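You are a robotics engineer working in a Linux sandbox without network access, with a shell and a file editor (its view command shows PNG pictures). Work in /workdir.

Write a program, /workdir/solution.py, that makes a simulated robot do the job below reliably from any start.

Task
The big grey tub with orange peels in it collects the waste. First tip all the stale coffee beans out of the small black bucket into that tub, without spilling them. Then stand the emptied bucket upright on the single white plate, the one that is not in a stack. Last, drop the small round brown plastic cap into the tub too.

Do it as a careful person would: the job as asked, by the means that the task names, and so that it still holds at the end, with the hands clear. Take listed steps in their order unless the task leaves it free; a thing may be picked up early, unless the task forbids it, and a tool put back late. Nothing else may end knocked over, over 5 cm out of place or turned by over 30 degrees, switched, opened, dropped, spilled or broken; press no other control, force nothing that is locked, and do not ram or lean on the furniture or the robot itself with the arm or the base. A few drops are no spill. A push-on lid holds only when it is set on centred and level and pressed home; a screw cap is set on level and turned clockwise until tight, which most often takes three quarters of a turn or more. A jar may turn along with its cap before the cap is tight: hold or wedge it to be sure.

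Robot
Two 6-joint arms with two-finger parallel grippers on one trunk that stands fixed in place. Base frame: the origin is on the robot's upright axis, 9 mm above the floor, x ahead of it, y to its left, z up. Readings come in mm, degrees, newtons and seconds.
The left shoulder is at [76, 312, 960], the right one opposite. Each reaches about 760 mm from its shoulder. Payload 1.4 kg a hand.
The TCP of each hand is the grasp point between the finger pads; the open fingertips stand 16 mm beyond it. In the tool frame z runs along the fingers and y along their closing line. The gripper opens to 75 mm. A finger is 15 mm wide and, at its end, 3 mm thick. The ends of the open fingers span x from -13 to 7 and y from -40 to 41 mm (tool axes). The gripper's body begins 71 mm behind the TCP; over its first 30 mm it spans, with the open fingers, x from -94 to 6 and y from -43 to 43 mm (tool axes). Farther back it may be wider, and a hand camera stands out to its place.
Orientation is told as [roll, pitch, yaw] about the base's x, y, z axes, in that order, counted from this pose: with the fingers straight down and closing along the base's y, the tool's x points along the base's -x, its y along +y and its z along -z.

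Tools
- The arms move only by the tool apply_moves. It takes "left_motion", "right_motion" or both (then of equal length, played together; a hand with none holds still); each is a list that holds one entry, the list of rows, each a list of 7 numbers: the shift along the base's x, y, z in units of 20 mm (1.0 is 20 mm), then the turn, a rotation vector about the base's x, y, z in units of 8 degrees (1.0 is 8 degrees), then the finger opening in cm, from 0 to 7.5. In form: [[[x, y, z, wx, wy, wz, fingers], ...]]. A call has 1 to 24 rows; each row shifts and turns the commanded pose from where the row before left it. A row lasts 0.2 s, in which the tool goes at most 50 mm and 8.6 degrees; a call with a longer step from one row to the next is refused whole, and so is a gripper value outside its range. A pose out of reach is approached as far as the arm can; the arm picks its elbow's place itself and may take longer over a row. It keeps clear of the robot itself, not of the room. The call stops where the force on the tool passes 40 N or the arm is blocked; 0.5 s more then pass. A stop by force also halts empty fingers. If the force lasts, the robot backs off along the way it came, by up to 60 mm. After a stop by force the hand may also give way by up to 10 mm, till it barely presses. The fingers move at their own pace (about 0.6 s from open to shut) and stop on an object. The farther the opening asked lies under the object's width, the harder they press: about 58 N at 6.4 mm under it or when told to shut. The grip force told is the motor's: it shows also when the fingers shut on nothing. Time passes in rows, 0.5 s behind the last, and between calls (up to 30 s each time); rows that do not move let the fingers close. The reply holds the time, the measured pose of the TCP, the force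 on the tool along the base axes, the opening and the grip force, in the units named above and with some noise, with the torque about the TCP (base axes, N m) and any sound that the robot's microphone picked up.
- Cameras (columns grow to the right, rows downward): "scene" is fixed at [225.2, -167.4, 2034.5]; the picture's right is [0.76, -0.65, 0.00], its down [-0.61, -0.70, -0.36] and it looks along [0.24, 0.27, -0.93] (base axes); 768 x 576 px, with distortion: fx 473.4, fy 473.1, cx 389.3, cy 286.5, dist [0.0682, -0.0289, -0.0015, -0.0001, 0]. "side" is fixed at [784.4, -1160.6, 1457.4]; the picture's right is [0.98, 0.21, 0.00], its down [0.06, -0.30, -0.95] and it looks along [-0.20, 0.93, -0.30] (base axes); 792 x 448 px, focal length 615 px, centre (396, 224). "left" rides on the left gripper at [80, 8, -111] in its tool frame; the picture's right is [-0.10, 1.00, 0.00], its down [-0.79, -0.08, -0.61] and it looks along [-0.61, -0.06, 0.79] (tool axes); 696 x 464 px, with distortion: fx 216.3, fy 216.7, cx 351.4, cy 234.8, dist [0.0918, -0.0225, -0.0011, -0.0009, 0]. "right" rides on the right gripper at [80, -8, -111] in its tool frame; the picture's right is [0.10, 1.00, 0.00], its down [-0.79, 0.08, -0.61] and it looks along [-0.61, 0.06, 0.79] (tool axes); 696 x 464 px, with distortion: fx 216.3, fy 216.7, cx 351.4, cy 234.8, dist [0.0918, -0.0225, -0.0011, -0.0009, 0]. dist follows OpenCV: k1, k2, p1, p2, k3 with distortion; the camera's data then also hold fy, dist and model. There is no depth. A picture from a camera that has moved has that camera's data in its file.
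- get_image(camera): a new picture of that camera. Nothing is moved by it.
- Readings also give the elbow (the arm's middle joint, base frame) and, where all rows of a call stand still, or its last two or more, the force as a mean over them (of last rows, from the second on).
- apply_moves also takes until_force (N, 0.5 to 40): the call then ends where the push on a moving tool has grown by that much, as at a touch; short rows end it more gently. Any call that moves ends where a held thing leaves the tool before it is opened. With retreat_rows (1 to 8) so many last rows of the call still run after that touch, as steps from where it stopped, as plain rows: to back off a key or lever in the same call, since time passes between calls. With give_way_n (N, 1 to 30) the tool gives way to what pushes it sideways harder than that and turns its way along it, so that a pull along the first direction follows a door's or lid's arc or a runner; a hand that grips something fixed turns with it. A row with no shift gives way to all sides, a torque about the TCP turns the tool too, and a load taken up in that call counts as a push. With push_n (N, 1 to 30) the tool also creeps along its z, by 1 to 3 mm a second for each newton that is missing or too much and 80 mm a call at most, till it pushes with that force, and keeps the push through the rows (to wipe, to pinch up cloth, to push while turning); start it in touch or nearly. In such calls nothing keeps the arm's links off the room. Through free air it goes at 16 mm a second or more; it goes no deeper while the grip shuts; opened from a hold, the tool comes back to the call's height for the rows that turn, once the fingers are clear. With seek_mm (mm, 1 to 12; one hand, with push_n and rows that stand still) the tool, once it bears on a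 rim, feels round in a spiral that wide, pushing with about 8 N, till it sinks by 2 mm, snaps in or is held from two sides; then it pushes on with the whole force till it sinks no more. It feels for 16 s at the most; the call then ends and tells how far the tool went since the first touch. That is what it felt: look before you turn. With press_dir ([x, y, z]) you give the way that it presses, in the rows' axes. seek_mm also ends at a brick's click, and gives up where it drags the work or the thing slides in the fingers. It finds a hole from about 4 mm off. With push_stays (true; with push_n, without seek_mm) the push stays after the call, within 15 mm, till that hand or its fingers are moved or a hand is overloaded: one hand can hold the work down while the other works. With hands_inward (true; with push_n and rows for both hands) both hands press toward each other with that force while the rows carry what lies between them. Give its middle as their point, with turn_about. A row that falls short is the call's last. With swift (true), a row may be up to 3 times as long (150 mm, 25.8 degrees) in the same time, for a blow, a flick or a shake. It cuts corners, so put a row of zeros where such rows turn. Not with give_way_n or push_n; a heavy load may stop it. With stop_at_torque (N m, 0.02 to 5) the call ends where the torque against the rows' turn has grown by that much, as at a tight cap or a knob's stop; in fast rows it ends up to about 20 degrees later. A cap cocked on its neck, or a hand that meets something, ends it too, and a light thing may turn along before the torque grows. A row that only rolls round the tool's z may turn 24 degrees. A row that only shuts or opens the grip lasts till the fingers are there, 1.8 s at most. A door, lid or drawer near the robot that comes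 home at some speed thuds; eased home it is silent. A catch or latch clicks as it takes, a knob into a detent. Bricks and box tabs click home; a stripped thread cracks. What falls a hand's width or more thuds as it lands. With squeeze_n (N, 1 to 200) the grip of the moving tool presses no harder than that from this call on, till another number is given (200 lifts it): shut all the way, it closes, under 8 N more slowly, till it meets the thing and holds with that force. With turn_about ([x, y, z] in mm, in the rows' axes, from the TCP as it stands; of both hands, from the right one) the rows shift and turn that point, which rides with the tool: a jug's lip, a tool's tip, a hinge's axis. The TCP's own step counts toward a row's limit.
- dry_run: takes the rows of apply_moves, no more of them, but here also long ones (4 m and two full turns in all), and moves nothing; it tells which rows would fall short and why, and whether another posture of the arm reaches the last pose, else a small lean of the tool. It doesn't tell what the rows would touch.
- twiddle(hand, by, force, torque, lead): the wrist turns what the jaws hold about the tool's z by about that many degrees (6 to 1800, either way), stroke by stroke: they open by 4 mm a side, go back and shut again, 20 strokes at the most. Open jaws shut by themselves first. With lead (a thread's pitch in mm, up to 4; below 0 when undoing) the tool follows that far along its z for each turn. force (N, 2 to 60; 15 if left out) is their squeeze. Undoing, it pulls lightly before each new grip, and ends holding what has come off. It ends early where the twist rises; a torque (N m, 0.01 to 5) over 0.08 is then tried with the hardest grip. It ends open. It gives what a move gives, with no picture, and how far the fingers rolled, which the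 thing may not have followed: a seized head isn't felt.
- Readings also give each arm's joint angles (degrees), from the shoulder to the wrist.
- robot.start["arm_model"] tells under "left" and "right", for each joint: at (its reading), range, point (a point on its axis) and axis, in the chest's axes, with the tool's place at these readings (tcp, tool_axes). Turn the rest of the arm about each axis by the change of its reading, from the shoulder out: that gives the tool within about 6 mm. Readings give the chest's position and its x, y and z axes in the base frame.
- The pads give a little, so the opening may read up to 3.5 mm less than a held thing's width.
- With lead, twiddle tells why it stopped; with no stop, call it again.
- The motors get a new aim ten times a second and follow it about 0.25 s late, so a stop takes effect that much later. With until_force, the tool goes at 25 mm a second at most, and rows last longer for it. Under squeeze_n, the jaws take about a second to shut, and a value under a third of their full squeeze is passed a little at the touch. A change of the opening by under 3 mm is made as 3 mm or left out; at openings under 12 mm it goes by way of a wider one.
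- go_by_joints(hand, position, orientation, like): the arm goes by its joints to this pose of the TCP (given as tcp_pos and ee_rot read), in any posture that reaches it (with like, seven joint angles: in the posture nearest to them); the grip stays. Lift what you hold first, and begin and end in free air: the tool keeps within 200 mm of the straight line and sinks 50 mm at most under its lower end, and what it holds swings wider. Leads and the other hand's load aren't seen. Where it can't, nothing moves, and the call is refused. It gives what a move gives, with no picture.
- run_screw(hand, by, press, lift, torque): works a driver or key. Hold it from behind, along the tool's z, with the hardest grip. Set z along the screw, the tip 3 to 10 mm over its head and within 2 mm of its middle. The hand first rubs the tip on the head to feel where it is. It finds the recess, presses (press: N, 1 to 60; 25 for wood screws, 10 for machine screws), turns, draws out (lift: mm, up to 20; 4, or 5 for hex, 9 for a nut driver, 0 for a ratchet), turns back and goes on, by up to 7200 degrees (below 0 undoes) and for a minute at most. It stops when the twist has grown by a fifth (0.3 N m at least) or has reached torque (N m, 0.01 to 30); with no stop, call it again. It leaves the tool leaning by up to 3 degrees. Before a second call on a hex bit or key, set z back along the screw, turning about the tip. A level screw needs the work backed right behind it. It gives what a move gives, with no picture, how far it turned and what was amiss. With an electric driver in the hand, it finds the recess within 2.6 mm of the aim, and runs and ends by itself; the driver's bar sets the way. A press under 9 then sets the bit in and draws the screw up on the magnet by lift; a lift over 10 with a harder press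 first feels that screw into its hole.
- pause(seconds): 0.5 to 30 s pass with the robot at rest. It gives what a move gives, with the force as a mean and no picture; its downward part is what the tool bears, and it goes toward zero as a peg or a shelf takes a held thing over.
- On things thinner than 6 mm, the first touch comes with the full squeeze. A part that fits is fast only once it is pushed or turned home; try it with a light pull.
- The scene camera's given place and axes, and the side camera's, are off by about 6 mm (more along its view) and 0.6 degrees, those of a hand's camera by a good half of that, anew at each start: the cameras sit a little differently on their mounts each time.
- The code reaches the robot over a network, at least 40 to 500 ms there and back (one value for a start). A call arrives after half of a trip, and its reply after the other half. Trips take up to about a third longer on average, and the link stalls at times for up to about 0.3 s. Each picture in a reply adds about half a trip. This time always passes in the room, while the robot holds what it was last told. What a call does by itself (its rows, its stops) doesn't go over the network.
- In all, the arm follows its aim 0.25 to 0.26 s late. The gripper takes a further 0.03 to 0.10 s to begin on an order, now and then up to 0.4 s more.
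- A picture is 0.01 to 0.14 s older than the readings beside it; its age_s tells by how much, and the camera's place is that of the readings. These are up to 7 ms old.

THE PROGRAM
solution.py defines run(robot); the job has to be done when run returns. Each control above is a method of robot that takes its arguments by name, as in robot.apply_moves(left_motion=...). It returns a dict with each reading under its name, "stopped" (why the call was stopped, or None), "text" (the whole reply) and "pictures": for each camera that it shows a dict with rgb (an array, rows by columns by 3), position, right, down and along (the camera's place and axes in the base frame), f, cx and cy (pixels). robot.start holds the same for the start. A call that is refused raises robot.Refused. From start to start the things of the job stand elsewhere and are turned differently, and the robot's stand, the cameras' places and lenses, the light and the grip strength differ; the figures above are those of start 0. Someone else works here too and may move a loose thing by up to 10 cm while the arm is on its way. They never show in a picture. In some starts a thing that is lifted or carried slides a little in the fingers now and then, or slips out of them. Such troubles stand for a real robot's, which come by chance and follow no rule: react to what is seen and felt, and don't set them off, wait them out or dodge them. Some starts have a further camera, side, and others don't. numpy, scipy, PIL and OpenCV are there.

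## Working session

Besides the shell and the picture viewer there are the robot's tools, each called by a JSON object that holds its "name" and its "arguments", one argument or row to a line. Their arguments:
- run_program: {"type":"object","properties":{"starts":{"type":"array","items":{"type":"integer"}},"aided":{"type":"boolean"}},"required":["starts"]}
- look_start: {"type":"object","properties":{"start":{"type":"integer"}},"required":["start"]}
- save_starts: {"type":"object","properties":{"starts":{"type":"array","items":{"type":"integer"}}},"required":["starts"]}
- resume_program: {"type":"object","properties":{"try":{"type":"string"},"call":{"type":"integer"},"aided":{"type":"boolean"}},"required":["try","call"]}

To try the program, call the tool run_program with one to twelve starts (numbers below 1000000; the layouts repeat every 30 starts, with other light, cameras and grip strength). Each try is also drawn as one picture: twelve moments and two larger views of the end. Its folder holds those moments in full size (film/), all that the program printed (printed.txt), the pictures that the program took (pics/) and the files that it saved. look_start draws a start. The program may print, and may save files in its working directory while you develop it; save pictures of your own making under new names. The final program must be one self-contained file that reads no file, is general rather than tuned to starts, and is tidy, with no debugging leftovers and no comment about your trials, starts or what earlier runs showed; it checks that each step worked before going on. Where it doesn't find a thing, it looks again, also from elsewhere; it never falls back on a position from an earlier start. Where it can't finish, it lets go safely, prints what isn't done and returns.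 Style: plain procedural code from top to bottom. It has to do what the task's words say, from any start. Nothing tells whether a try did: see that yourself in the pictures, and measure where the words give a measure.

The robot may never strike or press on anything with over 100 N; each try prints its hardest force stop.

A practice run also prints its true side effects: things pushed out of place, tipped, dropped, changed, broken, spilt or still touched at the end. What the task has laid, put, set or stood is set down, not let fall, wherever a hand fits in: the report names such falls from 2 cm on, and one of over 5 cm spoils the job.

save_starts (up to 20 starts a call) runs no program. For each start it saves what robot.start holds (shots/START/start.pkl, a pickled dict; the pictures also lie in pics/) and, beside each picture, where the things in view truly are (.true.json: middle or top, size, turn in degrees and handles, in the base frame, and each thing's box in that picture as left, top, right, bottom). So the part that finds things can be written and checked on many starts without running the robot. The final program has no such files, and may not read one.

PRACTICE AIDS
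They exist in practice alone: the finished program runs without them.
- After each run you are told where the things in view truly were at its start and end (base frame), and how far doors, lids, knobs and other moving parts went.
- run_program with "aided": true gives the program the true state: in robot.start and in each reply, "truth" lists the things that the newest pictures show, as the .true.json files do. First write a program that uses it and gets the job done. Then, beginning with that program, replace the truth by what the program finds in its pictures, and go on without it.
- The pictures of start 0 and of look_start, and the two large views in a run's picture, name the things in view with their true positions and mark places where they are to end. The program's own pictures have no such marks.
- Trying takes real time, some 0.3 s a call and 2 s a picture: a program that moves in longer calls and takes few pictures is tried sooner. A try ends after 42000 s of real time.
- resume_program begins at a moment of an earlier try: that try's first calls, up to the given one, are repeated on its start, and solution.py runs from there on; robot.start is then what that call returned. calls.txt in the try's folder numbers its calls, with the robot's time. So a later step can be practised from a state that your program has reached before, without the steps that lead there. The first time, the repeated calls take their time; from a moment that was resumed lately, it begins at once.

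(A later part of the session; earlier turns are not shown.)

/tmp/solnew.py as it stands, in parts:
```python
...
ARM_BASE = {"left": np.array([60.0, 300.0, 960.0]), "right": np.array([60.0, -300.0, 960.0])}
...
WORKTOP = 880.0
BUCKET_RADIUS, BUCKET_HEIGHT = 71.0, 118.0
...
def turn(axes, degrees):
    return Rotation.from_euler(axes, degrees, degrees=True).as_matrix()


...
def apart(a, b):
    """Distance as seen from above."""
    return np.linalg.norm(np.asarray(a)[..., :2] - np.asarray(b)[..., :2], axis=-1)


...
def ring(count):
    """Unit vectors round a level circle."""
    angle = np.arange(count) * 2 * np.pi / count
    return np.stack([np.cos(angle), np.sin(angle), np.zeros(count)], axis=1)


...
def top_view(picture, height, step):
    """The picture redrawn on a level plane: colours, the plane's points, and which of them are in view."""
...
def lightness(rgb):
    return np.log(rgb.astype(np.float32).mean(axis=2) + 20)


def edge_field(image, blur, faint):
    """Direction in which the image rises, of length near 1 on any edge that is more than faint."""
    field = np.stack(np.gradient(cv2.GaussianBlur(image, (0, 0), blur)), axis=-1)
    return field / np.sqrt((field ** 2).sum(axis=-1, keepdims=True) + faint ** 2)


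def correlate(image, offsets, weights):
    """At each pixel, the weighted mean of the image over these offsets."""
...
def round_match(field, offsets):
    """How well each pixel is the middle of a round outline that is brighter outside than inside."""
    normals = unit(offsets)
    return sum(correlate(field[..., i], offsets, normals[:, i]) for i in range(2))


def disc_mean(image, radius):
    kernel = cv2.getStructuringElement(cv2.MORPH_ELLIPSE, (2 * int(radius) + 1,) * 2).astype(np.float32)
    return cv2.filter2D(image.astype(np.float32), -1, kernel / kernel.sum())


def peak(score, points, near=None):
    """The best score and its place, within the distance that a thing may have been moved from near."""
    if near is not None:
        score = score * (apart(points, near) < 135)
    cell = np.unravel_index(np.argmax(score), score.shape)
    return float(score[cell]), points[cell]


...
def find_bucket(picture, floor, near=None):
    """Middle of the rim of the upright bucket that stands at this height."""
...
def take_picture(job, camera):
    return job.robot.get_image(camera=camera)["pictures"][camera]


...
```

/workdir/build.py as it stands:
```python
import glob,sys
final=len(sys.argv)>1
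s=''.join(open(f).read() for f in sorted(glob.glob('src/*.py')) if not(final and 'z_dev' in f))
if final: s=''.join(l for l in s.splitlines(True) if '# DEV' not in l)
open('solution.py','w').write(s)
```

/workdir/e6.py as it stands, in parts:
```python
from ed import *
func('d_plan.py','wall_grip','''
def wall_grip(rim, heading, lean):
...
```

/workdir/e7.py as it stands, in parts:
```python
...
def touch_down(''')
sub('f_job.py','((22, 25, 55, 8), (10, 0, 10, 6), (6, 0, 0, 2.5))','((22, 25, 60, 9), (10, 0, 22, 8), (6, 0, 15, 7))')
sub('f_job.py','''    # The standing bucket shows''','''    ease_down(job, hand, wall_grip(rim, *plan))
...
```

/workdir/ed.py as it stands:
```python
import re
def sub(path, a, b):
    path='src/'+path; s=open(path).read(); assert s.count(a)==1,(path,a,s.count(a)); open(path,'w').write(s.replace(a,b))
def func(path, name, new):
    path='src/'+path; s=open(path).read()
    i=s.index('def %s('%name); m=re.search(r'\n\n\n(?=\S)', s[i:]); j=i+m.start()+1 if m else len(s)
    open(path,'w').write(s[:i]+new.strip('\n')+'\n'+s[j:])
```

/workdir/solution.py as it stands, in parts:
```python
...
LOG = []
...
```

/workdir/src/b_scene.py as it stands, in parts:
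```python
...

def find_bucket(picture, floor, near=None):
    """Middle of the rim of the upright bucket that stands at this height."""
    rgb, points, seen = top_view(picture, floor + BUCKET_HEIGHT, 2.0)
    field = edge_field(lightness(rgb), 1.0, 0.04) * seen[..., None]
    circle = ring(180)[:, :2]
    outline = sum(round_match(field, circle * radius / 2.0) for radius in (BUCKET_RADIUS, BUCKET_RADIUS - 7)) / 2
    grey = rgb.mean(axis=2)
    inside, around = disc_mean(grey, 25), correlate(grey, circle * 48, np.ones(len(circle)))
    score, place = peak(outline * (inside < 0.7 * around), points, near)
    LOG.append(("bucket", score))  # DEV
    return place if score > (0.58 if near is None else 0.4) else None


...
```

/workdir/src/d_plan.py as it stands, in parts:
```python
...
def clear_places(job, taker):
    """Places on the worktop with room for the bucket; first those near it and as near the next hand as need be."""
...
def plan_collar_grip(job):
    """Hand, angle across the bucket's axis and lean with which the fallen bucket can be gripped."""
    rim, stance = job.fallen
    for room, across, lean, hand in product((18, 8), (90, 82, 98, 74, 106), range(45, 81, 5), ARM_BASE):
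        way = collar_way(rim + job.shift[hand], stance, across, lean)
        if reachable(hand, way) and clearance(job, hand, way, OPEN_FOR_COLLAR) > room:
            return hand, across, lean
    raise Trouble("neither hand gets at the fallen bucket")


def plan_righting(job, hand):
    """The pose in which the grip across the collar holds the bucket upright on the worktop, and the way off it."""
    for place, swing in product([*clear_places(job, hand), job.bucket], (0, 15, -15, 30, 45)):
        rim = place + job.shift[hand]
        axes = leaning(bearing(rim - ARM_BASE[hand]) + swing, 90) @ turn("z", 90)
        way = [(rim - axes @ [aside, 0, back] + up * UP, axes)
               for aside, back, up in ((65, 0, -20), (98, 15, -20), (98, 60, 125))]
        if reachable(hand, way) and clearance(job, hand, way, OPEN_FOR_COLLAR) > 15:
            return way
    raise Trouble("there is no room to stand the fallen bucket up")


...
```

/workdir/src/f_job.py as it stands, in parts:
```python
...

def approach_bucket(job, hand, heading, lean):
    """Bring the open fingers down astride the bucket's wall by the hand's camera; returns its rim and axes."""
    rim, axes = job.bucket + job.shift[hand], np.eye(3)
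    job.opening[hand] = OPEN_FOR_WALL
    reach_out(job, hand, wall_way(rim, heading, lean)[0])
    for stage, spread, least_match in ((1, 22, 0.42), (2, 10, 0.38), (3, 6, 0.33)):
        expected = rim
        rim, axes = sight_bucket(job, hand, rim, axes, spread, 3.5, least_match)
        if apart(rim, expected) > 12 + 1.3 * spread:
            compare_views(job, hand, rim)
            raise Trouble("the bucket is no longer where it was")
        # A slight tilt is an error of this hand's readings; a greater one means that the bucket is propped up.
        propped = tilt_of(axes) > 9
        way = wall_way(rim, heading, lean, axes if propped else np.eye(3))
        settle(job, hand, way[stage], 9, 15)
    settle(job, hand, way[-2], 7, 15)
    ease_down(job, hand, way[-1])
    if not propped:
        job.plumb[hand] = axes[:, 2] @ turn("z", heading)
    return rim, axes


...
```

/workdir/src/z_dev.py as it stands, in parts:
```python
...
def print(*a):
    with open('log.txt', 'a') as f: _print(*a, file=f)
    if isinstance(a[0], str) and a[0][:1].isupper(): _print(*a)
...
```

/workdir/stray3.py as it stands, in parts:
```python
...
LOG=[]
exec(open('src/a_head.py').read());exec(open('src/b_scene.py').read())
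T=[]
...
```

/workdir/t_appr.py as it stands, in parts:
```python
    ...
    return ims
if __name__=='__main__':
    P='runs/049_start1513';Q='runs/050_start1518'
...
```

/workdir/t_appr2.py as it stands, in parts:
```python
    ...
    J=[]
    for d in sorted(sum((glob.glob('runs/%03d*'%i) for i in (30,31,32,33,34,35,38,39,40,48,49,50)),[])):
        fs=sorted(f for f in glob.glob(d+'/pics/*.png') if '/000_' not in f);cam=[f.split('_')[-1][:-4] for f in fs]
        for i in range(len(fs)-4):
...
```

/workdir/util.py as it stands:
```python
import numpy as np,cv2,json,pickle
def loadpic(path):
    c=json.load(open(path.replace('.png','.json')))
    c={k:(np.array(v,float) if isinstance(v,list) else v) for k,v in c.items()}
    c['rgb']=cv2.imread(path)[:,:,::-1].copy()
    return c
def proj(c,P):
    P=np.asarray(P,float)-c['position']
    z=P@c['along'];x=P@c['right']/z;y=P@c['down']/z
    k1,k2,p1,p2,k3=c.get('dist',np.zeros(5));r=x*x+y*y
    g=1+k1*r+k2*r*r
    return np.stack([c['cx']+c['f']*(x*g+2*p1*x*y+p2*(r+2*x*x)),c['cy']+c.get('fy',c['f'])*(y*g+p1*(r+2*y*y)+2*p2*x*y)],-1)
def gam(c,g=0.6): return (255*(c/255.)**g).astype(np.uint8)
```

```bash
cd /workdir && cat > t_appr4.py <<'E'
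from t_appr import *
def smap(picture):
    rgb, points, seen = top_view(picture, 880. + BUCKET_HEIGHT, 2.0)
    field = edge_field(lightness(rgb), 1.0, 0.04) * seen[..., None]
    circle = ring(180)[:, :2]
    outline = sum(round_match(field, circle * radius / 2.0) for radius in (BUCKET_RADIUS, BUCKET_RADIUS - 7)) / 2
    grey = rgb.mean(axis=2)
    inside, around = disc_mean(grey, 25), correlate(grey, circle * 48, np.ones(len(circle)))
    return outline,inside < 0.7 * around,points
def one(a):
    d,s0,s1=a
    b=find_bucket(loadpic(s0),880.)
    if b is None: return None
    o,dark,pts=smap(loadpic(s1));D=apart(pts,b)
    rng=np.random.default_rng(1);fl=[]
    for k in range(10):
        g=b+ring(360)[rng.integers(360)]*rng.uniform(30,100);fl.append(o[apart(pts,g)<6].max())
    sc,pl=peak(o*dark,pts,b)
    return d[5:],s1[-13:],o[D<6].max(),o[(D>20)&(D<135)].max(),sc,apart(pl,b),fl
if __name__=='__main__':
    J=[]
    for d in sorted(sum((glob.glob('runs/%03d*'%i) for i in (30,31,32,33,34,35,38,39,40,48,49,50)),[])):
        fs=sorted(f for f in glob.glob(d+'/pics/*.png') if '/000_' not in f);cam=[f.split('_')[-1][:-4] for f in fs]
        for i in range(len(fs)-4):
            if cam[i]=='scene' and cam[i+4]=='scene' and cam[i+1]==cam[i+2]==cam[i+3]!='scene': J.append((d,fs[i],fs[i+4]))
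    R=[r for r in Pool(2).map(one,J,1) if r];pickle.dump(R,open('/tmp/appr4.pkl','wb'))
    np.set_printoptions(precision=2,suppress=True,linewidth=200)
    A=np.array([r[2:6] for r in R]);print(np.percentile(A,[0,1,2,5,25,50,95,99,100],axis=0).T)
    print('displaced',np.percentile(np.concatenate([r[6] for r in R]),[50,90,95,99,99.9,100]))
    for r in R:
        if r[2]<.4 or r[5]>8: print(r[0],r[1],np.array(r[2:6]))
E
OMP_NUM_THREADS=1 python3 t_appr4.py
```

```text
[[-0.    0.42  0.46  0.5   0.6   0.67  0.81  0.88  0.91]
 [ 0.21  0.24  0.26  0.29  0.36  0.41  0.53  0.58  0.67]
 [ 0.25  0.4   0.45  0.51  0.61  0.68  0.81  0.88  0.91]
 [ 0.    0.    0.    0.    0.    2.   10.   42.6  82.  ]]
displaced [0.11 0.22 0.26 0.3  0.39 0.44]
031_start19 060_scene.png [ 0.57  0.55  0.6  18.44]
032_start603 073_scene.png [0.54 0.49 0.57 8.94]
032_start608 021_scene.png [0.66 0.52 0.68 8.25]
033_start632 023_scene.png [ 0.47  0.35  0.25 81.61]
033_start632 114_scene.png [ 0.48  0.39  0.25 82.  ]
033_start644 076_scene.png [ 0.67  0.44  0.71 10.  ]
034_start652 120_scene.png [ 0.62  0.45  0.66 10.  ]
034_start999005 027_scene.png [ 0.59  0.56  0.66 11.31]
035_start731009 108_scene.png [0.53 0.47 0.55 8.94]
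038_start911 075_scene.png [ 0.13  0.67  0.67 30.27]
038_start918 043_scene.png [ 0.52  0.55  0.58 16.97]
038_start918 137_scene.png [ 0.6   0.62  0.65 17.2 ]
038_start922 085_scene.png [ 0.55  0.51  0.61 10.77]
038_start929 083_scene.png [0.48 0.43 0.54 8.94]
039_start1201 021_scene.png [ 0.65  0.47  0.7  10.  ]
039_start1201 080_scene.png [0.57 0.47 0.59 8.49]
040_start1217 083_scene.png [0.58 0.49 0.63 8.94]
040_start1226 079_scene.png [ 0.62  0.41  0.62 10.  ]
048_start1525 063_scene.png [0.69 0.54 0.73 8.94]
049_start1501 078_scene.png [ 0.45  0.52  0.55 19.7 ]
049_start1509 082_scene.png [ 0.5   0.41  0.59 11.66]
049_start1513 087_scene.png [-0.    0.37  0.37 71.39]
050_start1518 139_scene.png [0.57 0.36 0.59 8.94]
050_start1523 083_scene.png [ 0.58  0.48  0.59 10.  ]
050_start1528 059_scene.png [ 0.66  0.55  0.73 10.2 ]
050_start1528 118_scene.png [ 0.53  0.5   0.62 16.49]
```

```bash
cd /workdir && cat hack_near.txt; python3 - <<'E'
from ed import *
sub('f_job.py','''def approach_bucket(job, hand, heading, lean):''','''def bucket_in_place(job):
    seen = find_bucket(take_picture(job, "scene"), WORKTOP, job.bucket)
    return seen is not None and apart(seen, job.bucket) < 22


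def approach_bucket(job, hand, heading, lean):''')
sub('f_job.py','((1, 22, 0.42), (2, 10, 0.38), (3, 6, 0.33))','((1, 22, 0.42), (2, 10, 0.45), (3, 6, 0.33))')
sub('f_job.py','''        if apart(rim, expected) > 12 + 1.3 * spread:
''','''        # From close by, stray edges can pass for the bucket, so the scene camera has to bear out an unexpected fit.
        doubtful = stage == 3 and np.linalg.norm(rim - expected) > spread and "bucket" not in job.unseen
        if apart(rim, expected) > 12 + 1.3 * spread or (doubtful and not bucket_in_place(job)):
''')
sub('d_plan.py','''    for room, across, lean, hand in product((18, 8), (90, 82, 98, 74, 106), range(45, 81, 5), ARM_BASE):
''','''    angles = np.outer((90, 82, 98, 74, 106), (1, -1)).ravel()
    for room, across, lean, hand in product((18, 8), angles, range(45, 81, 5), ARM_BASE):
''')
sub('d_plan.py','def plan_righting(job, hand):','def plan_righting(job, hand, across):')
sub('d_plan.py','''+ swing, 90) @ turn("z", 90)''','''+ side * swing, 90) @ turn("z", side * 90)''')
sub('d_plan.py','''    for place, swing in product([*clear_places(job, hand), job.bucket]''','''    side = np.sign(across)
    for place, swing in product([*clear_places(job, hand), job.bucket]''')
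sub('f_job.py','plan_righting(job, hand)','plan_righting(job, hand, across)')
E
```

```text
_survey = survey
def survey(job):
    if job.bucket is None: job.bucket = np.array([620., -40, 998]); job.slipped = True
    return _survey(job)
```

```bash
cd /workdir && python3 - <<'E'
from ed import *
sub('d_plan.py','''    side = np.sign(across)
''','')
sub('d_plan.py','''job.bucket], (0, 15, -15, 30, 45)):''','''job.bucket], sorted(range(45, -46, -15), key=abs)):''')
sub('d_plan.py','''+ side * swing, 90) @ turn("z", side * 90)''','''+ swing, 90) @ turn("z", 90 * np.sign(across))''')
E
cat > hack_near.txt <<'E'


_survey = survey
def survey(job):
    if job.bucket is None: job.bucket = np.array([564., 32, 998]); job.beans_seen = True
    return _survey(job)
E
python3 build.py && cat hack_near.txt >> solution.py && python3 -c "import solution"
```

```text
(no output)
```

{"name": "resume_program", "arguments": {
  "try": "049_start1513",
  "call": 61
}}

```text
start 1513: the program ran to its end; ended at 224 s after 64 calls; force stops 0; side effects: none; picture: runs/052_start1513/film.png
truly, at the start (base frame, mm): table bin middle [586.0, 31.0, 936.0], turned 98.0 degrees; bussing tub middle [644.0, 324.0, 957.0], turned -178.0 degrees; breakfast plate middle [551.0, -226.0, 888.0], turned -16.0 degrees; lid middle [473.0, 28.0, 886.0], turned 92.0 degrees; squeezed orange peel middle [549.0, 331.0, 895.0], turned -98.0 degrees; clean bench third drawer middle [588.0, -25.0, 744.0], slid to 0.0 (shut 0.0, open 350.0); clean bench fourth drawer middle [605.0, -575.0, 744.0], slid to 0.0 (shut 0.0, open 350.0); clean bench second drawer middle [571.0, 525.0, 744.0], slid to 0.0 (shut 0.0, open 350.0); water-spotted glass middle [746.0, -284.0, 921.0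], turned 92.0 degrees; squeezed orange peel middle [645.0, 304.0, 895.0], turned -138.0 degrees; juice glass middle [743.0, -194.0, 921.0], turned 92.0 degrees
truly, at the end (base frame, mm): table bin middle [548.0, -222.0, 944.0], turned 64.0 degrees; bussing tub middle [644.0, 324.0, 957.0], turned -178.0 degrees; breakfast plate middle [551.0, -226.0, 888.0], turned -16.0 degrees; lid middle [636.0, 361.0, 905.0], turned 71.0 degrees; squeezed orange peel middle [549.0, 331.0, 895.0], turned -98.0 degrees
truly, parts that move: clean bench third drawer slides from 0 (shut) to 350 (open) mm: 0 at the start, 0 to 0 on the way, 0 at the end; clean bench fourth drawer slides from 0 (shut) to 350 (open) mm: 0 at the start, 0 to 0 on the way, 0 at the end; clean bench second drawer slides from 0 (shut) to 350 (open) mm: 0 at the start, 0 to 0 on the way, 0 at the end; glass polisher switch turns from -11 (shut) to 11 (open) degrees: -11 at the start, -11 to -11 on the way, -11 at the end; polisher brush turns from 0 (shut) to 360 (open) degrees: 0 at the start, 0 to 0 on the way, 0 at the end
Done.
```

{"name": "resume_program", "arguments": {
  "try": "049_start1513",
  "call": 75
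}}

```text
start 1513: the program ran to its end; ended at 419 s after 155 calls; force stops 0; side effects: none; picture: runs/053_start1513/film.png
truly, at the start (base frame, mm): table bin middle [586.0, 31.0, 936.0], turned 98.0 degrees; bussing tub middle [644.0, 324.0, 957.0], turned -178.0 degrees; breakfast plate middle [551.0, -226.0, 888.0], turned -16.0 degrees; lid middle [473.0, 28.0, 886.0], turned 92.0 degrees; squeezed orange peel middle [549.0, 331.0, 895.0], turned -98.0 degrees; clean bench third drawer middle [588.0, -25.0, 744.0], slid to 0.0 (shut 0.0, open 350.0); clean bench fourth drawer middle [605.0, -575.0, 744.0], slid to 0.0 (shut 0.0, open 350.0); clean bench second drawer middle [571.0, 525.0, 744.0], slid to 0.0 (shut 0.0, open 350.0); water-spotted glass middle [746.0, -284.0, 921.0], turned 92.0 degrees; squeezed orange peel middle [645.0, 304.0, 895.0], turned -138.0 degrees; juice glass middle [743.0, -194.0, 921.0], turned 92.0 degrees
truly, at the end (base frame, mm): table bin middle [547.0, -224.0, 944.0], turned 77.0 degrees; bussing tub middle [644.0, 324.0, 957.0], turned -178.0 degrees; breakfast plate middle [551.0, -228.0, 888.0], turned -16.0 degrees; lid middle [689.0, 303.0, 911.0], turned 128.0 degrees; squeezed orange peel middle [549.0, 331.0, 895.0], turned -98.0 degrees
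truly, parts that move: clean bench third drawer slides from 0 (shut) to 350 (open) mm: 0 at the start, 0 to 0 on the way, 0 at the end; clean bench fourth drawer slides from 0 (shut) to 350 (open) mm: 0 at the start, 0 to 0 on the way, 0 at the end; clean bench second drawer slides from 0 (shut) to 350 (open) mm: 0 at the start, 0 to 0 on the way, 0 at the end; glass polisher switch turns from -11 (shut) to 11 (open) degrees: -11 at the start, -11 to -11 on the way, -11 at the end; polisher brush turns from 0 (shut) to 360 (open) degrees: 0 at the start, 0 to 0 on the way, 0 at the end
Righting right -90 45 -50
Setback: stopped in row 9 (right hand): the held thing left the tool; the commanded pose is now the measured one
Righting left -90 45 -87
Setback: the left hand is held up on its way
Righting right -90 45 -90
Done.
```

```bash
cd /workdir && sed -n '/Righting right -90 45 -50/,/Righting right -90 45 -90/p' runs/053_start1513/log.txt | grep -v "^found\|pic " | cut -c1-175
```

```text
Righting right -90 45 -50
  mv 149.1 right [ 466.1 -106.  1092.4] err [-2.3 -1.5  0.5] [ 0.7  0.1 -0.4] F [-6.9, -3.7, -5.3] w 74.9 [ 28   8  80  44  92 -18]
fit 1 bucket right [542.2 -94.4 971.5] moved [ 4.4 -6.3 18.5] tilt [ 31.3 -45.8] match 0.56
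  mv 152.1 right [ 533.9  -65.6 1069.7] err [ 4.1 -0.   3.7] [-0.1 -0.5  0.6] F [-9.1, -5.8, -5.5] w 74.9 [ 30  27  61  45  96 -14]
fit 2 bucket right [539.2 -90.7 965.6] moved [-3.   3.7 -5.9] tilt [ 31.4 -45.7] match 0.52
fit 3 bucket right [539.2 -90.8 965.5] moved [-3.   3.6 -6. ] tilt [ 31.4 -45.7] match 0.52
fit 4 bucket right [539.2 -90.8 965.4] moved [-3.1  3.6 -6.1] tilt [ 31.3 -45.8] match 0.52
  mv 155.5 right [ 549.1  -46.4 1032.3] err [-2.3 -1.5 -0.8] [-0.6  0.5 -0. ] F [-6.3, -3.7, -2.7] w 74.9 [ 31  33  60  41  98 -13]
  mv 156.5 right [ 561.2  -38.9 1029.8] err [1.6 0.3 0.7] [ 0.2 -0.6 -0.2] F [-6.9, -5.9, -3.8] w 74.9 [ 31  35  58  40  98 -13]
  mv 158.1 right [ 560.2  -38.9 1008.3] err [ 0.6  0.3 -6.8] [-0.5  0.7 -0.2] F [-7.2, -3.5, -3.4] w 74.9 [ 31  36  61  38  98 -13]
   down 1 [2.3 1.1 4.1] [3.3, 0.7, 2.0] 
   down 0 [-0.2  0.4 -8.5] [1.0, -0.5, 0.2] 
   down 0 [  0.4   0.5 -11.2] [9.5, 6.1, 3.9] 
   down 0 [ -0.1   0.5 -16.3] [8.1, 4.5, 2.7] 
   down 0 [  1.4   1.1 -19. ] [4.2, 3.0, 1.7] 
   down 1 [  1.2   1.2 -19.4] [7.1, 5.0, 1.9] 
   down 0 [  1.7   1.8 -21.6] [9.7, 6.0, 3.2] 
   down 0 [  1.9   1.8 -23.1] [7.3, 5.1, 2.9] 
   down 1 [  2.    1.7 -23.7] [8.8, 5.6, 4.5] 
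   down 2 [  2.3   1.4 -23.2] [6.4, 3.9, 3.9] 
  fingers right 0 38.8 57.9 [559.6 -37.3 982.3]
  !! 171.8 stopped in row 9 (right hand) the held thing left the tool; the commanded pose is now the measured one
Setback: stopped in row 9 (right hand): the held thing left the tool; the commanded pose is now the measured one
  fingers right 44.0 44.4 0.0 [ 533.3  -45.4 1014.9]
  mv 174.8 right [ 483.   -83.  1117.8] err [ 0.8  1.9 -4.8] [-0.3  0.6 -0.3] F [4.7, 3.8, 1.0] w 44.4 [ 33  15  68  48 102 -19]
  mv 180.3 right [ 238.8 -513.4 1165. ] err [-1.2  1.1  5. ] [-1.  -0.6  0.3] F [0.2, 1.5, -0.4] w 44.4 [-50 -22  89  64  90   0]
fallen [ 464.7 -109.6  940.5] 75.05276293962255 -87.42635618955215 0.6025382936462875
specks 8560.0
Righting left -90 45 -87
  mv 198.9 left [ 396.5  -80.  1094. ] err [-1.2  0.8  1.8] [-0.5 -0.3  0.2] F [0.9, -1.5, 1.8] w 74.5 [ 54  29  50  62 120  53]
fit 5 bucket left [ 464.  -152.3  972.7] moved [  0.9 -43.3  19.7] tilt [  0.4 -54.6] match 0.68
  !! 202.1 left hand out of reach, approached as far as the arm can row 8 (row 8: the arm can't take that pose from this posture; short by 13.0 mm and 0.0 degrees)
  mv 202.1 left [ 457.4 -114.5 1072.7] err [-12.3   4.8   7.3] [ 0.3 -0.4  0.1] F [-5.0, 4.7, -1.9] w 74.5 [ 50  50  20  67 115  48]
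  !! 202.9 left hand out of reach, approached as far as the arm can row 1 (row 1: the arm can't take that pose from this posture; short by 3.0 mm and 0.0 degrees)
  mv 202.9 left [ 461.1 -114.4 1069.7] err [-8.6  4.9  4.3] [ 0.2 -0.3  0.3] F [-1.7, 2.8, -0.8] w 74.5 [ 50  51  19  67 114  48]
  !! 203.7 left hand out of reach, approached as far as the arm can row 1 (row 1: the arm can't take that pose from this posture; short by 8.0 mm and 0.0 degrees)
  mv 203.7 left [ 461.5 -114.2 1069.7] err [-8.2  5.1  4.3] [ 0.2 -0.3  0.4] F [-0.1, -0.2, 1.5] w 74.5 [ 50  51  19  67 114  48]
  !! 204.5 left hand out of reach, approached as far as the arm can row 1 (row 1: the arm can't take that pose from this posture; short by 9.0 mm and 0.0 degrees)
  mv 204.5 left [ 462.  -114.7 1065.5] err [-7.7  4.6  0.1] [ 0.5 -0.1  0.3] F [-1.3, 1.5, -0.8] w 74.5 [ 50  52  19  67 114  48]
  !! 205.3 left hand out of reach, approached as far as the arm can row 1 (row 1: the arm can't take that pose from this posture; short by 8.0 mm and 0.0 degrees)
  mv 205.3 left [ 464.  -114.5 1064.5] err [-5.7  4.8 -0.9] [ 0.4 -0.1  0.3] F [-4.1, 3.3, -0.2] w 74.5 [ 50  52  19  67 114  48]
fit 6 bucket left [ 476.6 -151.1  971.8] moved [12.6  1.3 -0.9] tilt [ -0.9 -54.4] match 0.57
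  !! 207.3 left hand out of reach, approached as far as the arm can row 3 (row 3: the arm can't take that pose from this posture; short by 12.0 mm and 0.0 degrees)
  mv 207.3 left [ 481.9 -115.3 1052.2] err [-31.2   3.   15. ] [0.5 0.  0.9] F [-3.3, 2.0, 0.7] w 74.5 [ 48  55  16  66 112  46]
  !! 208.2 left hand out of reach, approached as far as the arm can row 1 (row 1: the arm can't take that pose from this posture; short by 6.0 mm and 0.0 degrees)
  mv 208.2 left [ 484.8 -113.9 1047.6] err [-28.3   4.4  10.4] [0.8 0.3 1. ] F [-3.1, 0.9, 1.5] w 74.5 [ 47  56  15  66 112  46]
  !! 209.3 left hand out of reach, approached as far as the arm can row 2 (row 2: the arm can't take that pose from this posture; short by 11.0 mm and 0.0 degrees)
  mv 209.3 left [ 495.5 -115.2 1040.7] err [-17.6   3.1   3.5] [ 0.3 -0.   0.5] F [-0.4, -0.7, -0.5] w 74.5 [ 46  58  14  65 111  45]
  !! 210.1 left hand out of reach, approached as far as the arm can row 1 (row 1: the arm can't take that pose from this posture; short by 6.0 mm and 0.0 degrees)
  mv 210.1 left [ 498.3 -115.9 1030.8] err [-14.8   2.4  -6.4] [1.  0.5 0.4] F [0.2, -0.1, -2.2] w 74.5 [ 46  59  14  64 111  45]
  !! 210.9 left hand out of reach, approached as far as the arm can row 1 (row 1: the arm can't take that pose from this posture; short by 7.0 mm and 0.0 degrees)
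  mv 210.9 left [ 501.3 -116.6 1021.6] err [-11.8   1.7 -15.6] [1.1 1.2 0.2] F [-0.5, -0.7, -3.5] w 74.5 [ 46  60  13  64 110  45]
  !! 211.8 left hand out of reach, approached as far as the arm can row 1 (row 1: the arm can't take that pose from this posture; short by 5.0 mm and 0.0 degrees)
  mv 211.8 left [ 502.2 -115.4 1023.3] err [-20.9   3.1  -9.9] [0.9 1.1 0.2] F [0.2, -0.9, -3.4] w 74.5 [ 46  60  13  64 110  44]
  !! 213.0 left hand out of reach, approached as far as the arm can row 3 (row 3: the arm is stretched; short by 4.0 mm and 0.0 degrees)
  mv 213.0 left [ 509.1 -116.2 1024.3] err [-14.    2.3   5.1] [ 0.1  0.3 -0.1] F [0.7, -1.0, -3.6] w 74.5 [ 45  60  13  62 109  44]
   down 1 [-9.2  3.6 16. ] [-0.2, -0.2, -0.1] 
  !! 214.6 left hand out of reach, approached as far as the arm can row 1 (row 1: the arm is stretched; short by 7.0 mm and 0.0 degrees)
   down 2 [-9.3  3.6 16.2] [0.0, -0.1, -0.2] 
   down 3 [-5.5  2.4 17.8] [0.2, 0.7, 0.9] 
   down 4 [-4.2  3.1 17.8] [-0.4, 0.6, 1.2] 
   down 0 [-2.5  1.  11.9] [-2.8, 1.2, 2.2] 
   down 0 [ 3.7 -2.3 10.3] [3.8, -2.8, -0.3] 
   down 0 [-0.4  1.6 -9.4] [9.6, -9.2, 3.1] 
   down 0 [  0.4   2.1 -11.7] [-1.7, 2.0, -0.8] 
   down 0 [  0.5   1.3 -16.6] [9.8, -10.6, 3.8] 
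   down 1 [ -0.4   0.1 -17.2] [7.0, -6.3, 2.3] 
   down 2 [ -0.1   0.2 -17.7] [6.5, -5.4, 2.9] 
  fingers left 0 38.5 57.6 [ 523.1 -117.4 1005.8]
  !! 226.0 left hand out of reach, approached as far as the arm can row 5 (row 5: the arm is stretched; short by 10.0 mm and 0.0 degrees)
  mv 226.0 left [ 506.7 -115.2 1034.2] err [ 34.9 -93.1  -7.6] [ 67.1  28.6 -41.4] F [-0.8, 1.2, 0.1] w 38.5 [ 45  58  16  62 109  44]
  !! 226.8 left hand out of reach, approached as far as the arm can row 1 (row 1: the arm is stretched; short by 19.0 mm and 0.0 degrees)
Setback: the left hand is held up on its way
  !! 232.3 stopped in row 12 (left hand) the force on the tool changed by as much as was asked; the commanded pose now lies on the row's line, as far along as the tool got
  fingers left 68.1 68.2 0.1 [ 520.2 -113.6 1000.3]
  mv 235.7 left [ 444.3 -110.9 1129.5] err [ 1.1 -1.4  0.7] [-0.7  0.2 -0.4] F [-6.0, 9.7, -7.8] w 68.2 [ 51  36  36  56 116  47]
  mv 243.4 left [ 242.3  513.7 1152.6] err [ 2.3 -0.8 -7.4] [ 0.1  0.6 -0.5] F [0.1, -3.6, -7.2] w 68.2 [-49 -21  91  62  91   0]
fallen [ 450.  -117.7  943.4] 75.57945580758616 -90.31281907889377 0.6328349741854409
specks 8704.0
Righting right -90 45 -90
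```

View /workdir/runs/053_start1513/film.png

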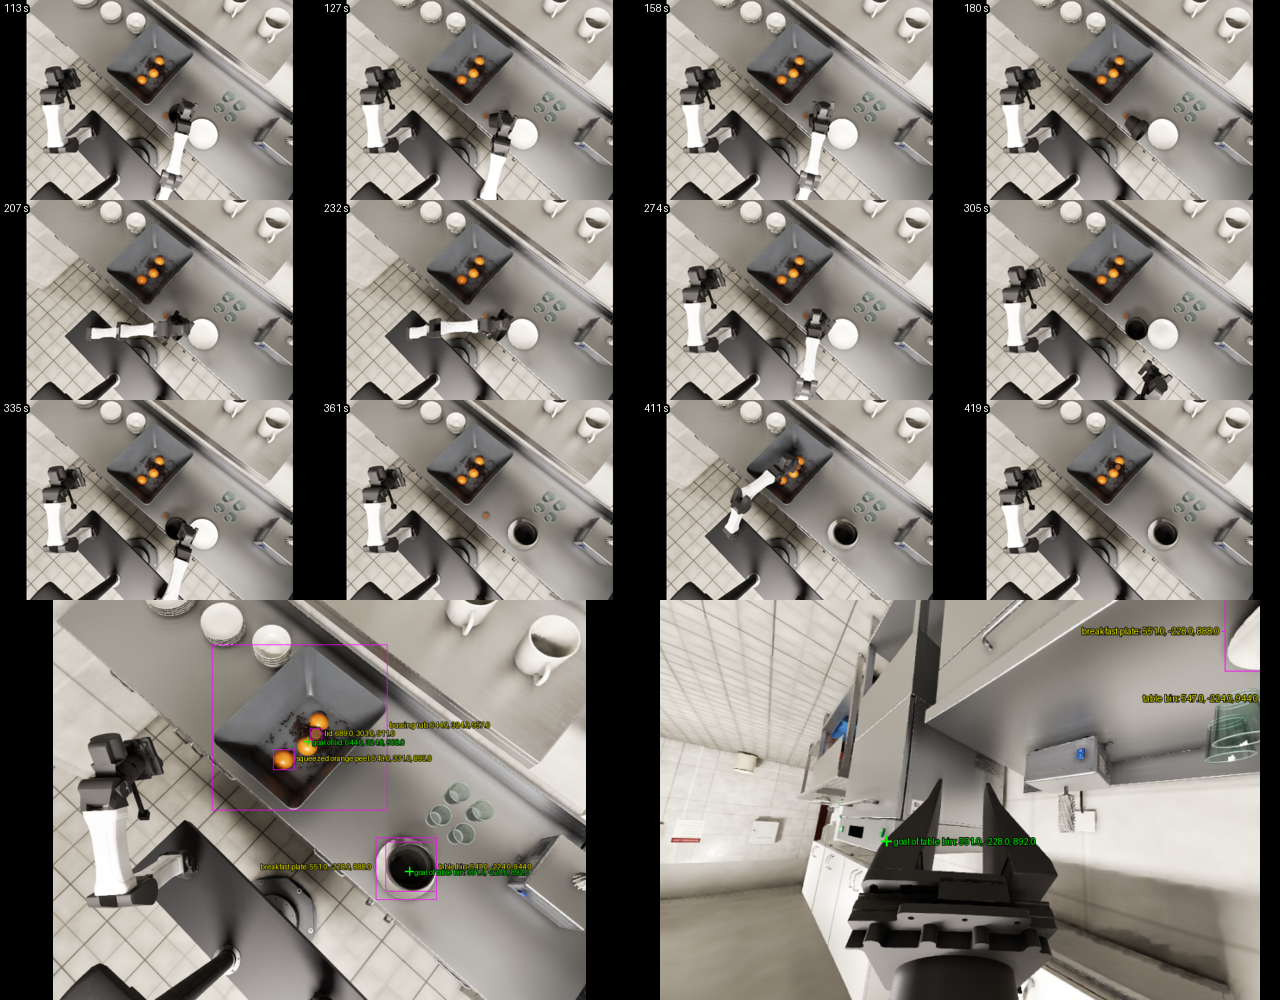

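```bash
cd /workdir && python3 - <<'E'
from ed import *
sub('d_plan.py','''    for room, across, lean, hand in product((18, 8), angles, range(45, 81, 5), ARM_BASE):
''','''    hands = sorted(ARM_BASE, key=lambda hand: apart(rim, ARM_BASE[hand]))
    for room, across, lean, hand in product((18, 8), angles, range(45, 81, 5), hands):
''')
E
cat > hack_place.txt <<'E'


def run(robot):
    job = SimpleNamespace(robot=robot, reading=robot.start, bucket=np.array([564., 32, 998]))
    print("In place", bucket_in_place(job), find_bucket(take_picture(job, "scene"), WORKTOP, job.bucket))
E
python3 build.py && cat hack_place.txt >> solution.py && python3 -c "import solution"
```

```text
(no output)
```

{"name": "resume_program", "arguments": {
  "try": "049_start1513",
  "call": 61
}}

```text
start 1513: the program ran to its end; ended at 113 s after 2 calls; force stops 0; side effects: table bin is still touched; picture: runs/054_start1513/film.png
truly, at the start (base frame, mm): table bin middle [586.0, 31.0, 936.0], turned 98.0 degrees; bussing tub middle [644.0, 324.0, 957.0], turned -178.0 degrees; breakfast plate middle [551.0, -226.0, 888.0], turned -16.0 degrees; lid middle [473.0, 28.0, 886.0], turned 92.0 degrees; squeezed orange peel middle [549.0, 331.0, 895.0], turned -98.0 degrees; clean bench third drawer middle [588.0, -25.0, 744.0], slid to 0.0 (shut 0.0, open 350.0); clean bench fourth drawer middle [605.0, -575.0, 744.0], slid to 0.0 (shut 0.0, open 350.0); clean bench second drawer middle [571.0, 525.0, 744.0], slid to 0.0 (shut 0.0, open 350.0); water-spotted glass middle [746.0, -284.0, 921.0], turned 92.0 degrees; squeezed orange peel middle [645.0, 304.0, 895.0], turned -138.0 degrees; juice glass middle [743.0, -194.0, 921.0], turned 92.0 degrees
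truly, at the end (base frame, mm): table bin middle [508.0, -56.0, 946.0], turned 85.0 degrees; bussing tub middle [644.0, 324.0, 957.0], turned -178.0 degrees; breakfast plate middle [551.0, -226.0, 888.0], turned -16.0 degrees; lid middle [473.0, 28.0, 886.0], turned 92.0 degrees; juice glass middle [743.0, -194.0, 921.0], turned 92.0 degrees; clean bench third drawer middle [588.0, -25.0, 744.0], slid to 0.0 (shut 0.0, open 350.0); water-spotted glass middle [746.0, -284.0, 921.0], turned 92.0 degrees; water-spotted glass middle [843.0, -191.0, 921.0], turned 92.0 degrees; water-spotted glass middle [846.0, -281.0, 921.0], turned 92.0 degrees; squeezed orange peel middle [645.0, 304.0, 895.0], turned -138.0 degrees; squeezed orange peel middle [549.0, 331.0, 895.0], turned -98.0 degrees; squeezed orange peel middle [739.0, 337.0, 895.0], turned -178.0 degrees
truly, parts that move: clean bench third drawer slides from 0 (shut) to 350 (open) mm: 0 at the start, 0 to 0 on the way, 0 at the end; clean bench fourth drawer slides from 0 (shut) to 350 (open) mm: 0 at the start, 0 to 0 on the way, 0 at the end; clean bench second drawer slides from 0 (shut) to 350 (open) mm: 0 at the start, 0 to 0 on the way, 0 at the end
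In place False None
```

```bash
cd /workdir && python3 build.py && python3 - <<'E'
s=open('solution.py').read()
a='doubtful = stage == 3 and np.linalg.norm(rim - expected) > spread and "bucket" not in job.unseen'
assert a in s
s=s.replace(a,'doubtful = stage == 3')
s=s.replace('''    return seen is not None and apart(seen, job.bucket) < 22''','''    print("Place", None if seen is None else round(apart(seen, job.bucket)), round(LOG[-1][1], 2))
    return seen is not None and apart(seen, job.bucket) < 22''')
open('solution.py','w').write(s)
E
python3 -c "import solution"
```

```text
(no output)
```

{"name": "run_program", "arguments": {
  "starts": [632,918,1501,1528],
  "aided": true
}}

```text
start 632: the program ran to its end; ended at 146 s after 73 calls; force stops 0; side effects: none; picture: runs/055_start632/film.png
truly, at the start (base frame, mm): table bin middle [620.0, -84.0, 931.0], turned -86.0 degrees; bussing tub middle [692.0, 204.0, 952.0], turned 176.0 degrees; breakfast plate middle [474.0, -354.0, 883.0], turned 172.0 degrees; lid middle [490.0, -71.0, 881.0], turned 86.0 degrees; squeezed orange peel middle [598.0, 221.0, 890.0], turned -104.0 degrees; clean bench third drawer middle [551.0, -71.0, 739.0], slid to 0.0 (shut 0.0, open 350.0); clean bench second drawer middle [593.0, 477.0, 739.0], slid to 0.0 (shut 0.0, open 350.0); water-spotted glass middle [680.0, -346.0, 916.0], turned 86.0 degrees; juice glass middle [687.0, -256.0, 916.0], turned 86.0 degrees; clean bench fourth drawer middle [509.0, -619.0, 739.0], slid to 0.0 (shut 0.0, open 350.0); squeezed orange peel middle [690.0, 184.0, 890.0], turned -144.0 degrees; glass polisher switch middle [636.0, -589.0, 931.0], turned to -11.0 degrees (shut -11.0, open 11.0)
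truly, at the end (base frame, mm): table bin middle [620.0, -84.0, 931.0], turned -86.0 degrees; bussing tub middle [692.0, 204.0, 952.0], turned 176.0 degrees; breakfast plate middle [474.0, -354.0, 883.0], turned 172.0 degrees; lid middle [490.0, -71.0, 881.0], turned 86.0 degrees
truly, parts that move: clean bench third drawer slides from 0 (shut) to 350 (open) mm: 0 at the start, 0 to 0 on the way, 0 at the end; clean bench second drawer slides from 0 (shut) to 350 (open) mm: 0 at the start, 0 to 0 on the way, 0 at the end; clean bench fourth drawer slides from 0 (shut) to 350 (open) mm: 0 at the start, 0 to 0 on the way, 0 at the end; glass polisher switch turns from -11 (shut) to 11 (open) degrees: -11 at the start, -11 to -11 on the way, -11 at the end
Place None 0.33
Setback: the bucket is no longer where it was
Place None 0.37
Setback: the bucket is no longer where it was
Place None 0.33
Setback: the bucket is no longer where it was
Place None 0.33
Setback: the bucket is no longer where it was
Place None 0.35
Setback: the bucket is no longer where it was
Place None 0.35
Setback: the bucket is no longer where it was
Not done: the beans are not in the tub; the bucket is not on the plate; the cap is not in the tub

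start 918: the program ran to its end; ended at 296 s after 169 calls; force stops 0; side effects: none; picture: runs/055_start918/film.png
truly, at the start (base frame, mm): table bin middle [634.0, -93.0, 931.0], turned 12.0 degrees; bussing tub middle [644.0, 237.0, 952.0], turned -175.0 degrees; breakfast plate middle [480.0, -327.0, 883.0], turned -145.0 degrees; lid middle [502.0, -69.0, 881.0], turned 85.0 degrees; clean bench third drawer middle [576.0, -70.0, 739.0], slid to 0.0 (shut 0.0, open 350.0); water-spotted glass middle [704.0, -346.0, 916.0], turned 85.0 degrees; juice glass middle [711.0, -256.0, 916.0], turned 85.0 degrees; squeezed orange peel middle [549.0, 240.0, 890.0], turned -95.0 degrees; clean bench fourth drawer middle [531.0, -618.0, 739.0], slid to 0.0 (shut 0.0, open 350.0)
truly, at the end (base frame, mm): table bin middle [478.0, -332.0, 939.0], turned -31.0 degrees; bussing tub middle [644.0, 237.0, 952.0], turned -175.0 degrees; breakfast plate middle [480.0, -327.0, 883.0], turned -145.0 degrees; lid middle [646.0, 246.0, 900.0], turned 78.0 degrees
truly, parts that move: clean bench third drawer slides from 0 (shut) to 350 (open) mm: 0 at the start, 0 to 0 on the way, 0 at the end; clean bench fourth drawer slides from 0 (shut) to 350 (open) mm: 0 at the start, 0 to 0 on the way, 0 at the end; glass polisher switch turns from -11 (shut) to 11 (open) degrees: -11 at the start, -11 to -11 on the way, -11 at the end; polisher brush turns from 0 (shut) to 360 (open) degrees: 0 at the start, 0 to 0 on the way, 0 at the end
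Place 19 0.58
Setback: stopped in row 4 (right hand): the held thing left the tool; the commanded pose is now the measured one
Place 2 0.61
Place 6 0.85
Place 4 0.61
Done.

start 1501: the program ran to its end; ended at 200 s after 113 calls; force stops 0; side effects: none; picture: runs/055_start1501/film.png
truly, at the start (base frame, mm): table bin middle [640.0, 78.0, 945.0], turned 93.0 degrees; bussing tub middle [572.0, 358.0, 966.0], turned -174.0 degrees; breakfast plate middle [552.0, -134.0, 897.0], turned -74.0 degrees; lid middle [491.0, 71.0, 895.0], turned 93.0 degrees; squeezed orange peel middle [476.0, 358.0, 904.0], turned -94.0 degrees; clean bench fourth drawer middle [631.0, -548.0, 753.0], slid to 0.0 (shut 0.0, open 350.0); water-spotted glass middle [768.0, -256.0, 930.0], turned 93.0 degrees; squeezed orange peel middle [574.0, 338.0, 904.0], turned -134.0 degrees; clean bench third drawer middle [607.0, 1.0, 753.0], slid to 0.0 (shut 0.0, open 350.0); juice glass middle [764.0, -166.0, 930.0], turned 93.0 degrees; glass polisher switch middle [755.0, -503.0, 945.0], turned to -11.0 degrees (shut -11.0, open 11.0)
truly, at the end (base frame, mm): table bin middle [557.0, -120.0, 953.0], turned 50.0 degrees; bussing tub middle [572.0, 358.0, 966.0], turned -174.0 degrees; breakfast plate middle [552.0, -134.0, 897.0], turned -74.0 degrees; lid middle [557.0, 464.0, 911.0], turned -156.0 degrees; squeezed orange peel middle [476.0, 358.0, 904.0], turned -94.0 degrees
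truly, parts that move: clean bench fourth drawer slides from 0 (shut) to 350 (open) mm: 0 at the start, 0 to 0 on the way, 0 at the end; clean bench third drawer slides from 0 (shut) to 350 (open) mm: 0 at the start, 0 to 0 on the way, 0 at the end; glass polisher switch turns from -11 (shut) to 11 (open) degrees: -11 at the start, -11 to -11 on the way, -11 at the end
Place 0 0.77
Place 20 0.58
Done.

start 1528: the program ran to its end; ended at 284 s after 147 calls; force stops 0; side effects: none; picture: runs/055_start1528/film.png
truly, at the start (base frame, mm): table bin middle [684.0, -48.0, 948.0], turned -77.0 degrees; bussing tub middle [726.0, 333.0, 969.0], turned -10.0 degrees; breakfast plate middle [536.0, -315.0, 900.0], turned 77.0 degrees; lid middle [527.0, 25.0, 898.0], turned 83.0 degrees; squeezed orange peel middle [630.0, 339.0, 907.0], turned -10.0 degrees; clean bench fourth drawer middle [570.0, -575.0, 756.0], slid to 0.0 (shut 0.0, open 350.0); squeezed orange peel middle [729.0, 352.0, 907.0], turned 30.0 degrees; clean bench third drawer middle [634.0, -29.0, 756.0], slid to 0.0 (shut 0.0, open 350.0); water-spotted glass middle [752.0, -309.0, 933.0], turned 83.0 degrees
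truly, at the end (base frame, mm): table bin middle [533.0, -306.0, 956.0], turned -92.0 degrees; bussing tub middle [726.0, 333.0, 969.0], turned -10.0 degrees; breakfast plate middle [536.0, -315.0, 900.0], turned 77.0 degrees; lid middle [759.0, 232.0, 906.0], turned -38.0 degrees
truly, parts that move: clean bench fourth drawer slides from 0 (shut) to 350 (open) mm: 0 at the start, 0 to 0 on the way, 0 at the end; clean bench third drawer slides from 0 (shut) to 350 (open) mm: 0 at the start, 0 to 0 on the way, 0 at the end; glass polisher switch turns from -11 (shut) to 11 (open) degrees: -11 at the start, -11 to -11 on the way, -11 at the end; polisher brush turns from 0 (shut) to 360 (open) degrees: 0 at the start, 0 to 0 on the way, 0 at the end; clean bench second drawer slides from 0 (shut) to 350 (open) mm: 0 at the start, 0 to 0 on the way, 0 at the end
Place 6 0.68
Place 9 0.65
Place 0 0.58
Done.
```

```bash
cd /workdir && grep -n "def find_bucket" -A12 src/b_scene.py && python3 - <<'E'
from ed import *
sub('b_scene.py','''def find_bucket(picture, floor, near=None):
    """Middle of the rim of the upright bucket that stands at this height."""
''','''def bucket_evidence(picture, floor):
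    """Points level with the upright bucket's rim, how well its outline matches round each, and which are dark."""
''')
sub('b_scene.py','''    score, place = peak(outline * (inside < 0.7 * around), points, near)
''','''    return points, outline, inside < 0.7 * around


def find_bucket(picture, floor, near=None):
    """Middle of the rim of the upright bucket that stands at this height."""
    points, outline, dark = bucket_evidence(picture, floor)
    score, place = peak(outline * dark, points, near)
''')
sub('f_job.py','''    seen = find_bucket(take_picture(job, "scene"), WORKTOP, job.bucket)
    return seen is not None and apart(seen, job.bucket) < 22
''','''    """Whether the scene camera still shows a good part of the bucket's outline where it last did."""
    points, outline, _ = bucket_evidence(take_picture(job, "scene"), WORKTOP)
    print("Place", outline[apart(points, job.bucket) < 6].max().round(2))  # DEV
    return np.any(outline[apart(points, job.bucket) < 6] > 0.3)
''')
E
python3 build.py && python3 - <<'E'
s=open('solution.py').read()
a='doubtful = stage == 3 and np.linalg.norm(rim - expected) > spread and "bucket" not in job.unseen'
assert a in s
open('solution.py','w').write(s.replace(a,'doubtful = stage == 3'))
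E
python3 -c "
from solution import *
from util import loadpic
import glob
p,o,_=bucket_evidence(loadpic(sorted(glob.glob('runs/054_start1513/pics/*_scene.png'))[-1]),880.)
print('Moved state',o[apart(p,[564,32])<6].max())"; rm -f log.txt
```

```text
76:def find_bucket(picture, floor, near=None):
77-    """Middle of the rim of the upright bucket that stands at this height."""
78-    rgb, points, seen = top_view(picture, floor + BUCKET_HEIGHT, 2.0)
79-    field = edge_field(lightness(rgb), 1.0, 0.04) * seen[..., None]
80-    circle = ring(180)[:, :2]
81-    outline = sum(round_match(field, circle * radius / 2.0) for radius in (BUCKET_RADIUS, BUCKET_RADIUS - 7)) / 2
82-    grey = rgb.mean(axis=2)
83-    inside, around = disc_mean(grey, 25), correlate(grey, circle * 48, np.ones(len(circle)))
84-    score, place = peak(outline * (inside < 0.7 * around), points, near)
85-    LOG.append(("bucket", score))  # DEV
86-    return place if score > (0.58 if near is None else 0.4) else None
87-
88-
Moved state -0.00732778
```

{"name": "run_program", "arguments": {
  "starts": [632,1509],
  "aided": true
}}

```text
start 632: the program ran to its end; ended at 260 s after 153 calls; force stops 0; side effects: none; picture: runs/056_start632/film.png
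truly, at the start (base frame, mm): table bin middle [620.0, -84.0, 931.0], turned -86.0 degrees; bussing tub middle [692.0, 204.0, 952.0], turned 176.0 degrees; breakfast plate middle [474.0, -354.0, 883.0], turned 172.0 degrees; lid middle [490.0, -71.0, 881.0], turned 86.0 degrees; squeezed orange peel middle [598.0, 221.0, 890.0], turned -104.0 degrees; clean bench third drawer middle [551.0, -71.0, 739.0], slid to 0.0 (shut 0.0, open 350.0); clean bench second drawer middle [593.0, 477.0, 739.0], slid to 0.0 (shut 0.0, open 350.0); water-spotted glass middle [680.0, -346.0, 916.0], turned 86.0 degrees; juice glass middle [687.0, -256.0, 916.0], turned 86.0 degrees; clean bench fourth drawer middle [509.0, -619.0, 739.0], slid to 0.0 (shut 0.0, open 350.0); squeezed orange peel middle [690.0, 184.0, 890.0], turned -144.0 degrees; glass polisher switch middle [636.0, -589.0, 931.0], turned to -11.0 degrees (shut -11.0, open 11.0)
truly, at the end (base frame, mm): table bin middle [482.0, -351.0, 939.0], turned -126.0 degrees; bussing tub middle [692.0, 204.0, 952.0], turned 176.0 degrees; breakfast plate middle [474.0, -354.0, 883.0], turned 172.0 degrees; lid middle [729.0, 199.0, 902.0], turned 100.0 degrees
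truly, parts that move: clean bench third drawer slides from 0 (shut) to 350 (open) mm: 0 at the start, 0 to 0 on the way, 0 at the end; clean bench second drawer slides from 0 (shut) to 350 (open) mm: 0 at the start, 0 to 0 on the way, 0 at the end; clean bench fourth drawer slides from 0 (shut) to 350 (open) mm: 0 at the start, 0 to 0 on the way, 0 at the end; glass polisher switch turns from -11 (shut) to 11 (open) degrees: -11 at the start, -11 to -11 on the way, -11 at the end; polisher brush turns from 0 (shut) to 360 (open) degrees: 0 at the start, 0 to 0 on the way, 0 at the end
Place 0.53
Place 0.67
Place 0.58
Done.

start 1509: the program ran to its end; ended at 204 s after 118 calls; force stops 0; side effects: none; picture: runs/056_start1509/film.png
truly, at the start (base frame, mm): table bin middle [555.0, -61.0, 944.0], turned -97.0 degrees; bussing tub middle [663.0, 236.0, 965.0], turned 166.0 degrees; breakfast plate middle [487.0, -302.0, 897.0], turned 93.0 degrees; lid middle [447.0, -55.0, 894.0], turned 83.0 degrees; squeezed orange peel middle [573.0, 269.0, 904.0], turned -114.0 degrees; clean bench third drawer middle [553.0, -116.0, 753.0], slid to 0.0 (shut 0.0, open 350.0); clean bench second drawer middle [618.0, 430.0, 753.0], slid to 0.0 (shut 0.0, open 350.0); juice glass middle [682.0, -306.0, 929.0], turned 83.0 degrees; water-spotted glass middle [671.0, -396.0, 929.0], turned 83.0 degrees; squeezed orange peel middle [658.0, 216.0, 904.0], turned -154.0 degrees; clean bench fourth drawer middle [488.0, -662.0, 753.0], slid to 0.0 (shut 0.0, open 350.0)
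truly, at the end (base frame, mm): table bin middle [490.0, -297.0, 953.0], turned -154.0 degrees; bussing tub middle [663.0, 236.0, 965.0], turned 166.0 degrees; breakfast plate middle [487.0, -302.0, 897.0], turned 93.0 degrees; lid middle [742.0, 272.0, 904.0], turned 47.0 degrees; glass polisher switch middle [617.0, -637.0, 944.0], turned to -11.0 degrees (shut -11.0, open 11.0)
truly, parts that move: clean bench third drawer slides from 0 (shut) to 350 (open) mm: 0 at the start, 0 to 0 on the way, 0 at the end; clean bench second drawer slides from 0 (shut) to 350 (open) mm: 0 at the start, 0 to 0 on the way, 0 at the end; clean bench fourth drawer slides from 0 (shut) to 350 (open) mm: 0 at the start, 0 to 0 on the way, 0 at the end; glass polisher switch turns from -11 (shut) to 11 (open) degrees: -11 at the start, -11 to -11 on the way, -11 at the end; polisher brush turns from 0 (shut) to 360 (open) degrees: 0 at the start, 0 to 0 on the way, 0 at the end
Place 0.63
Place 0.58
Done.
```

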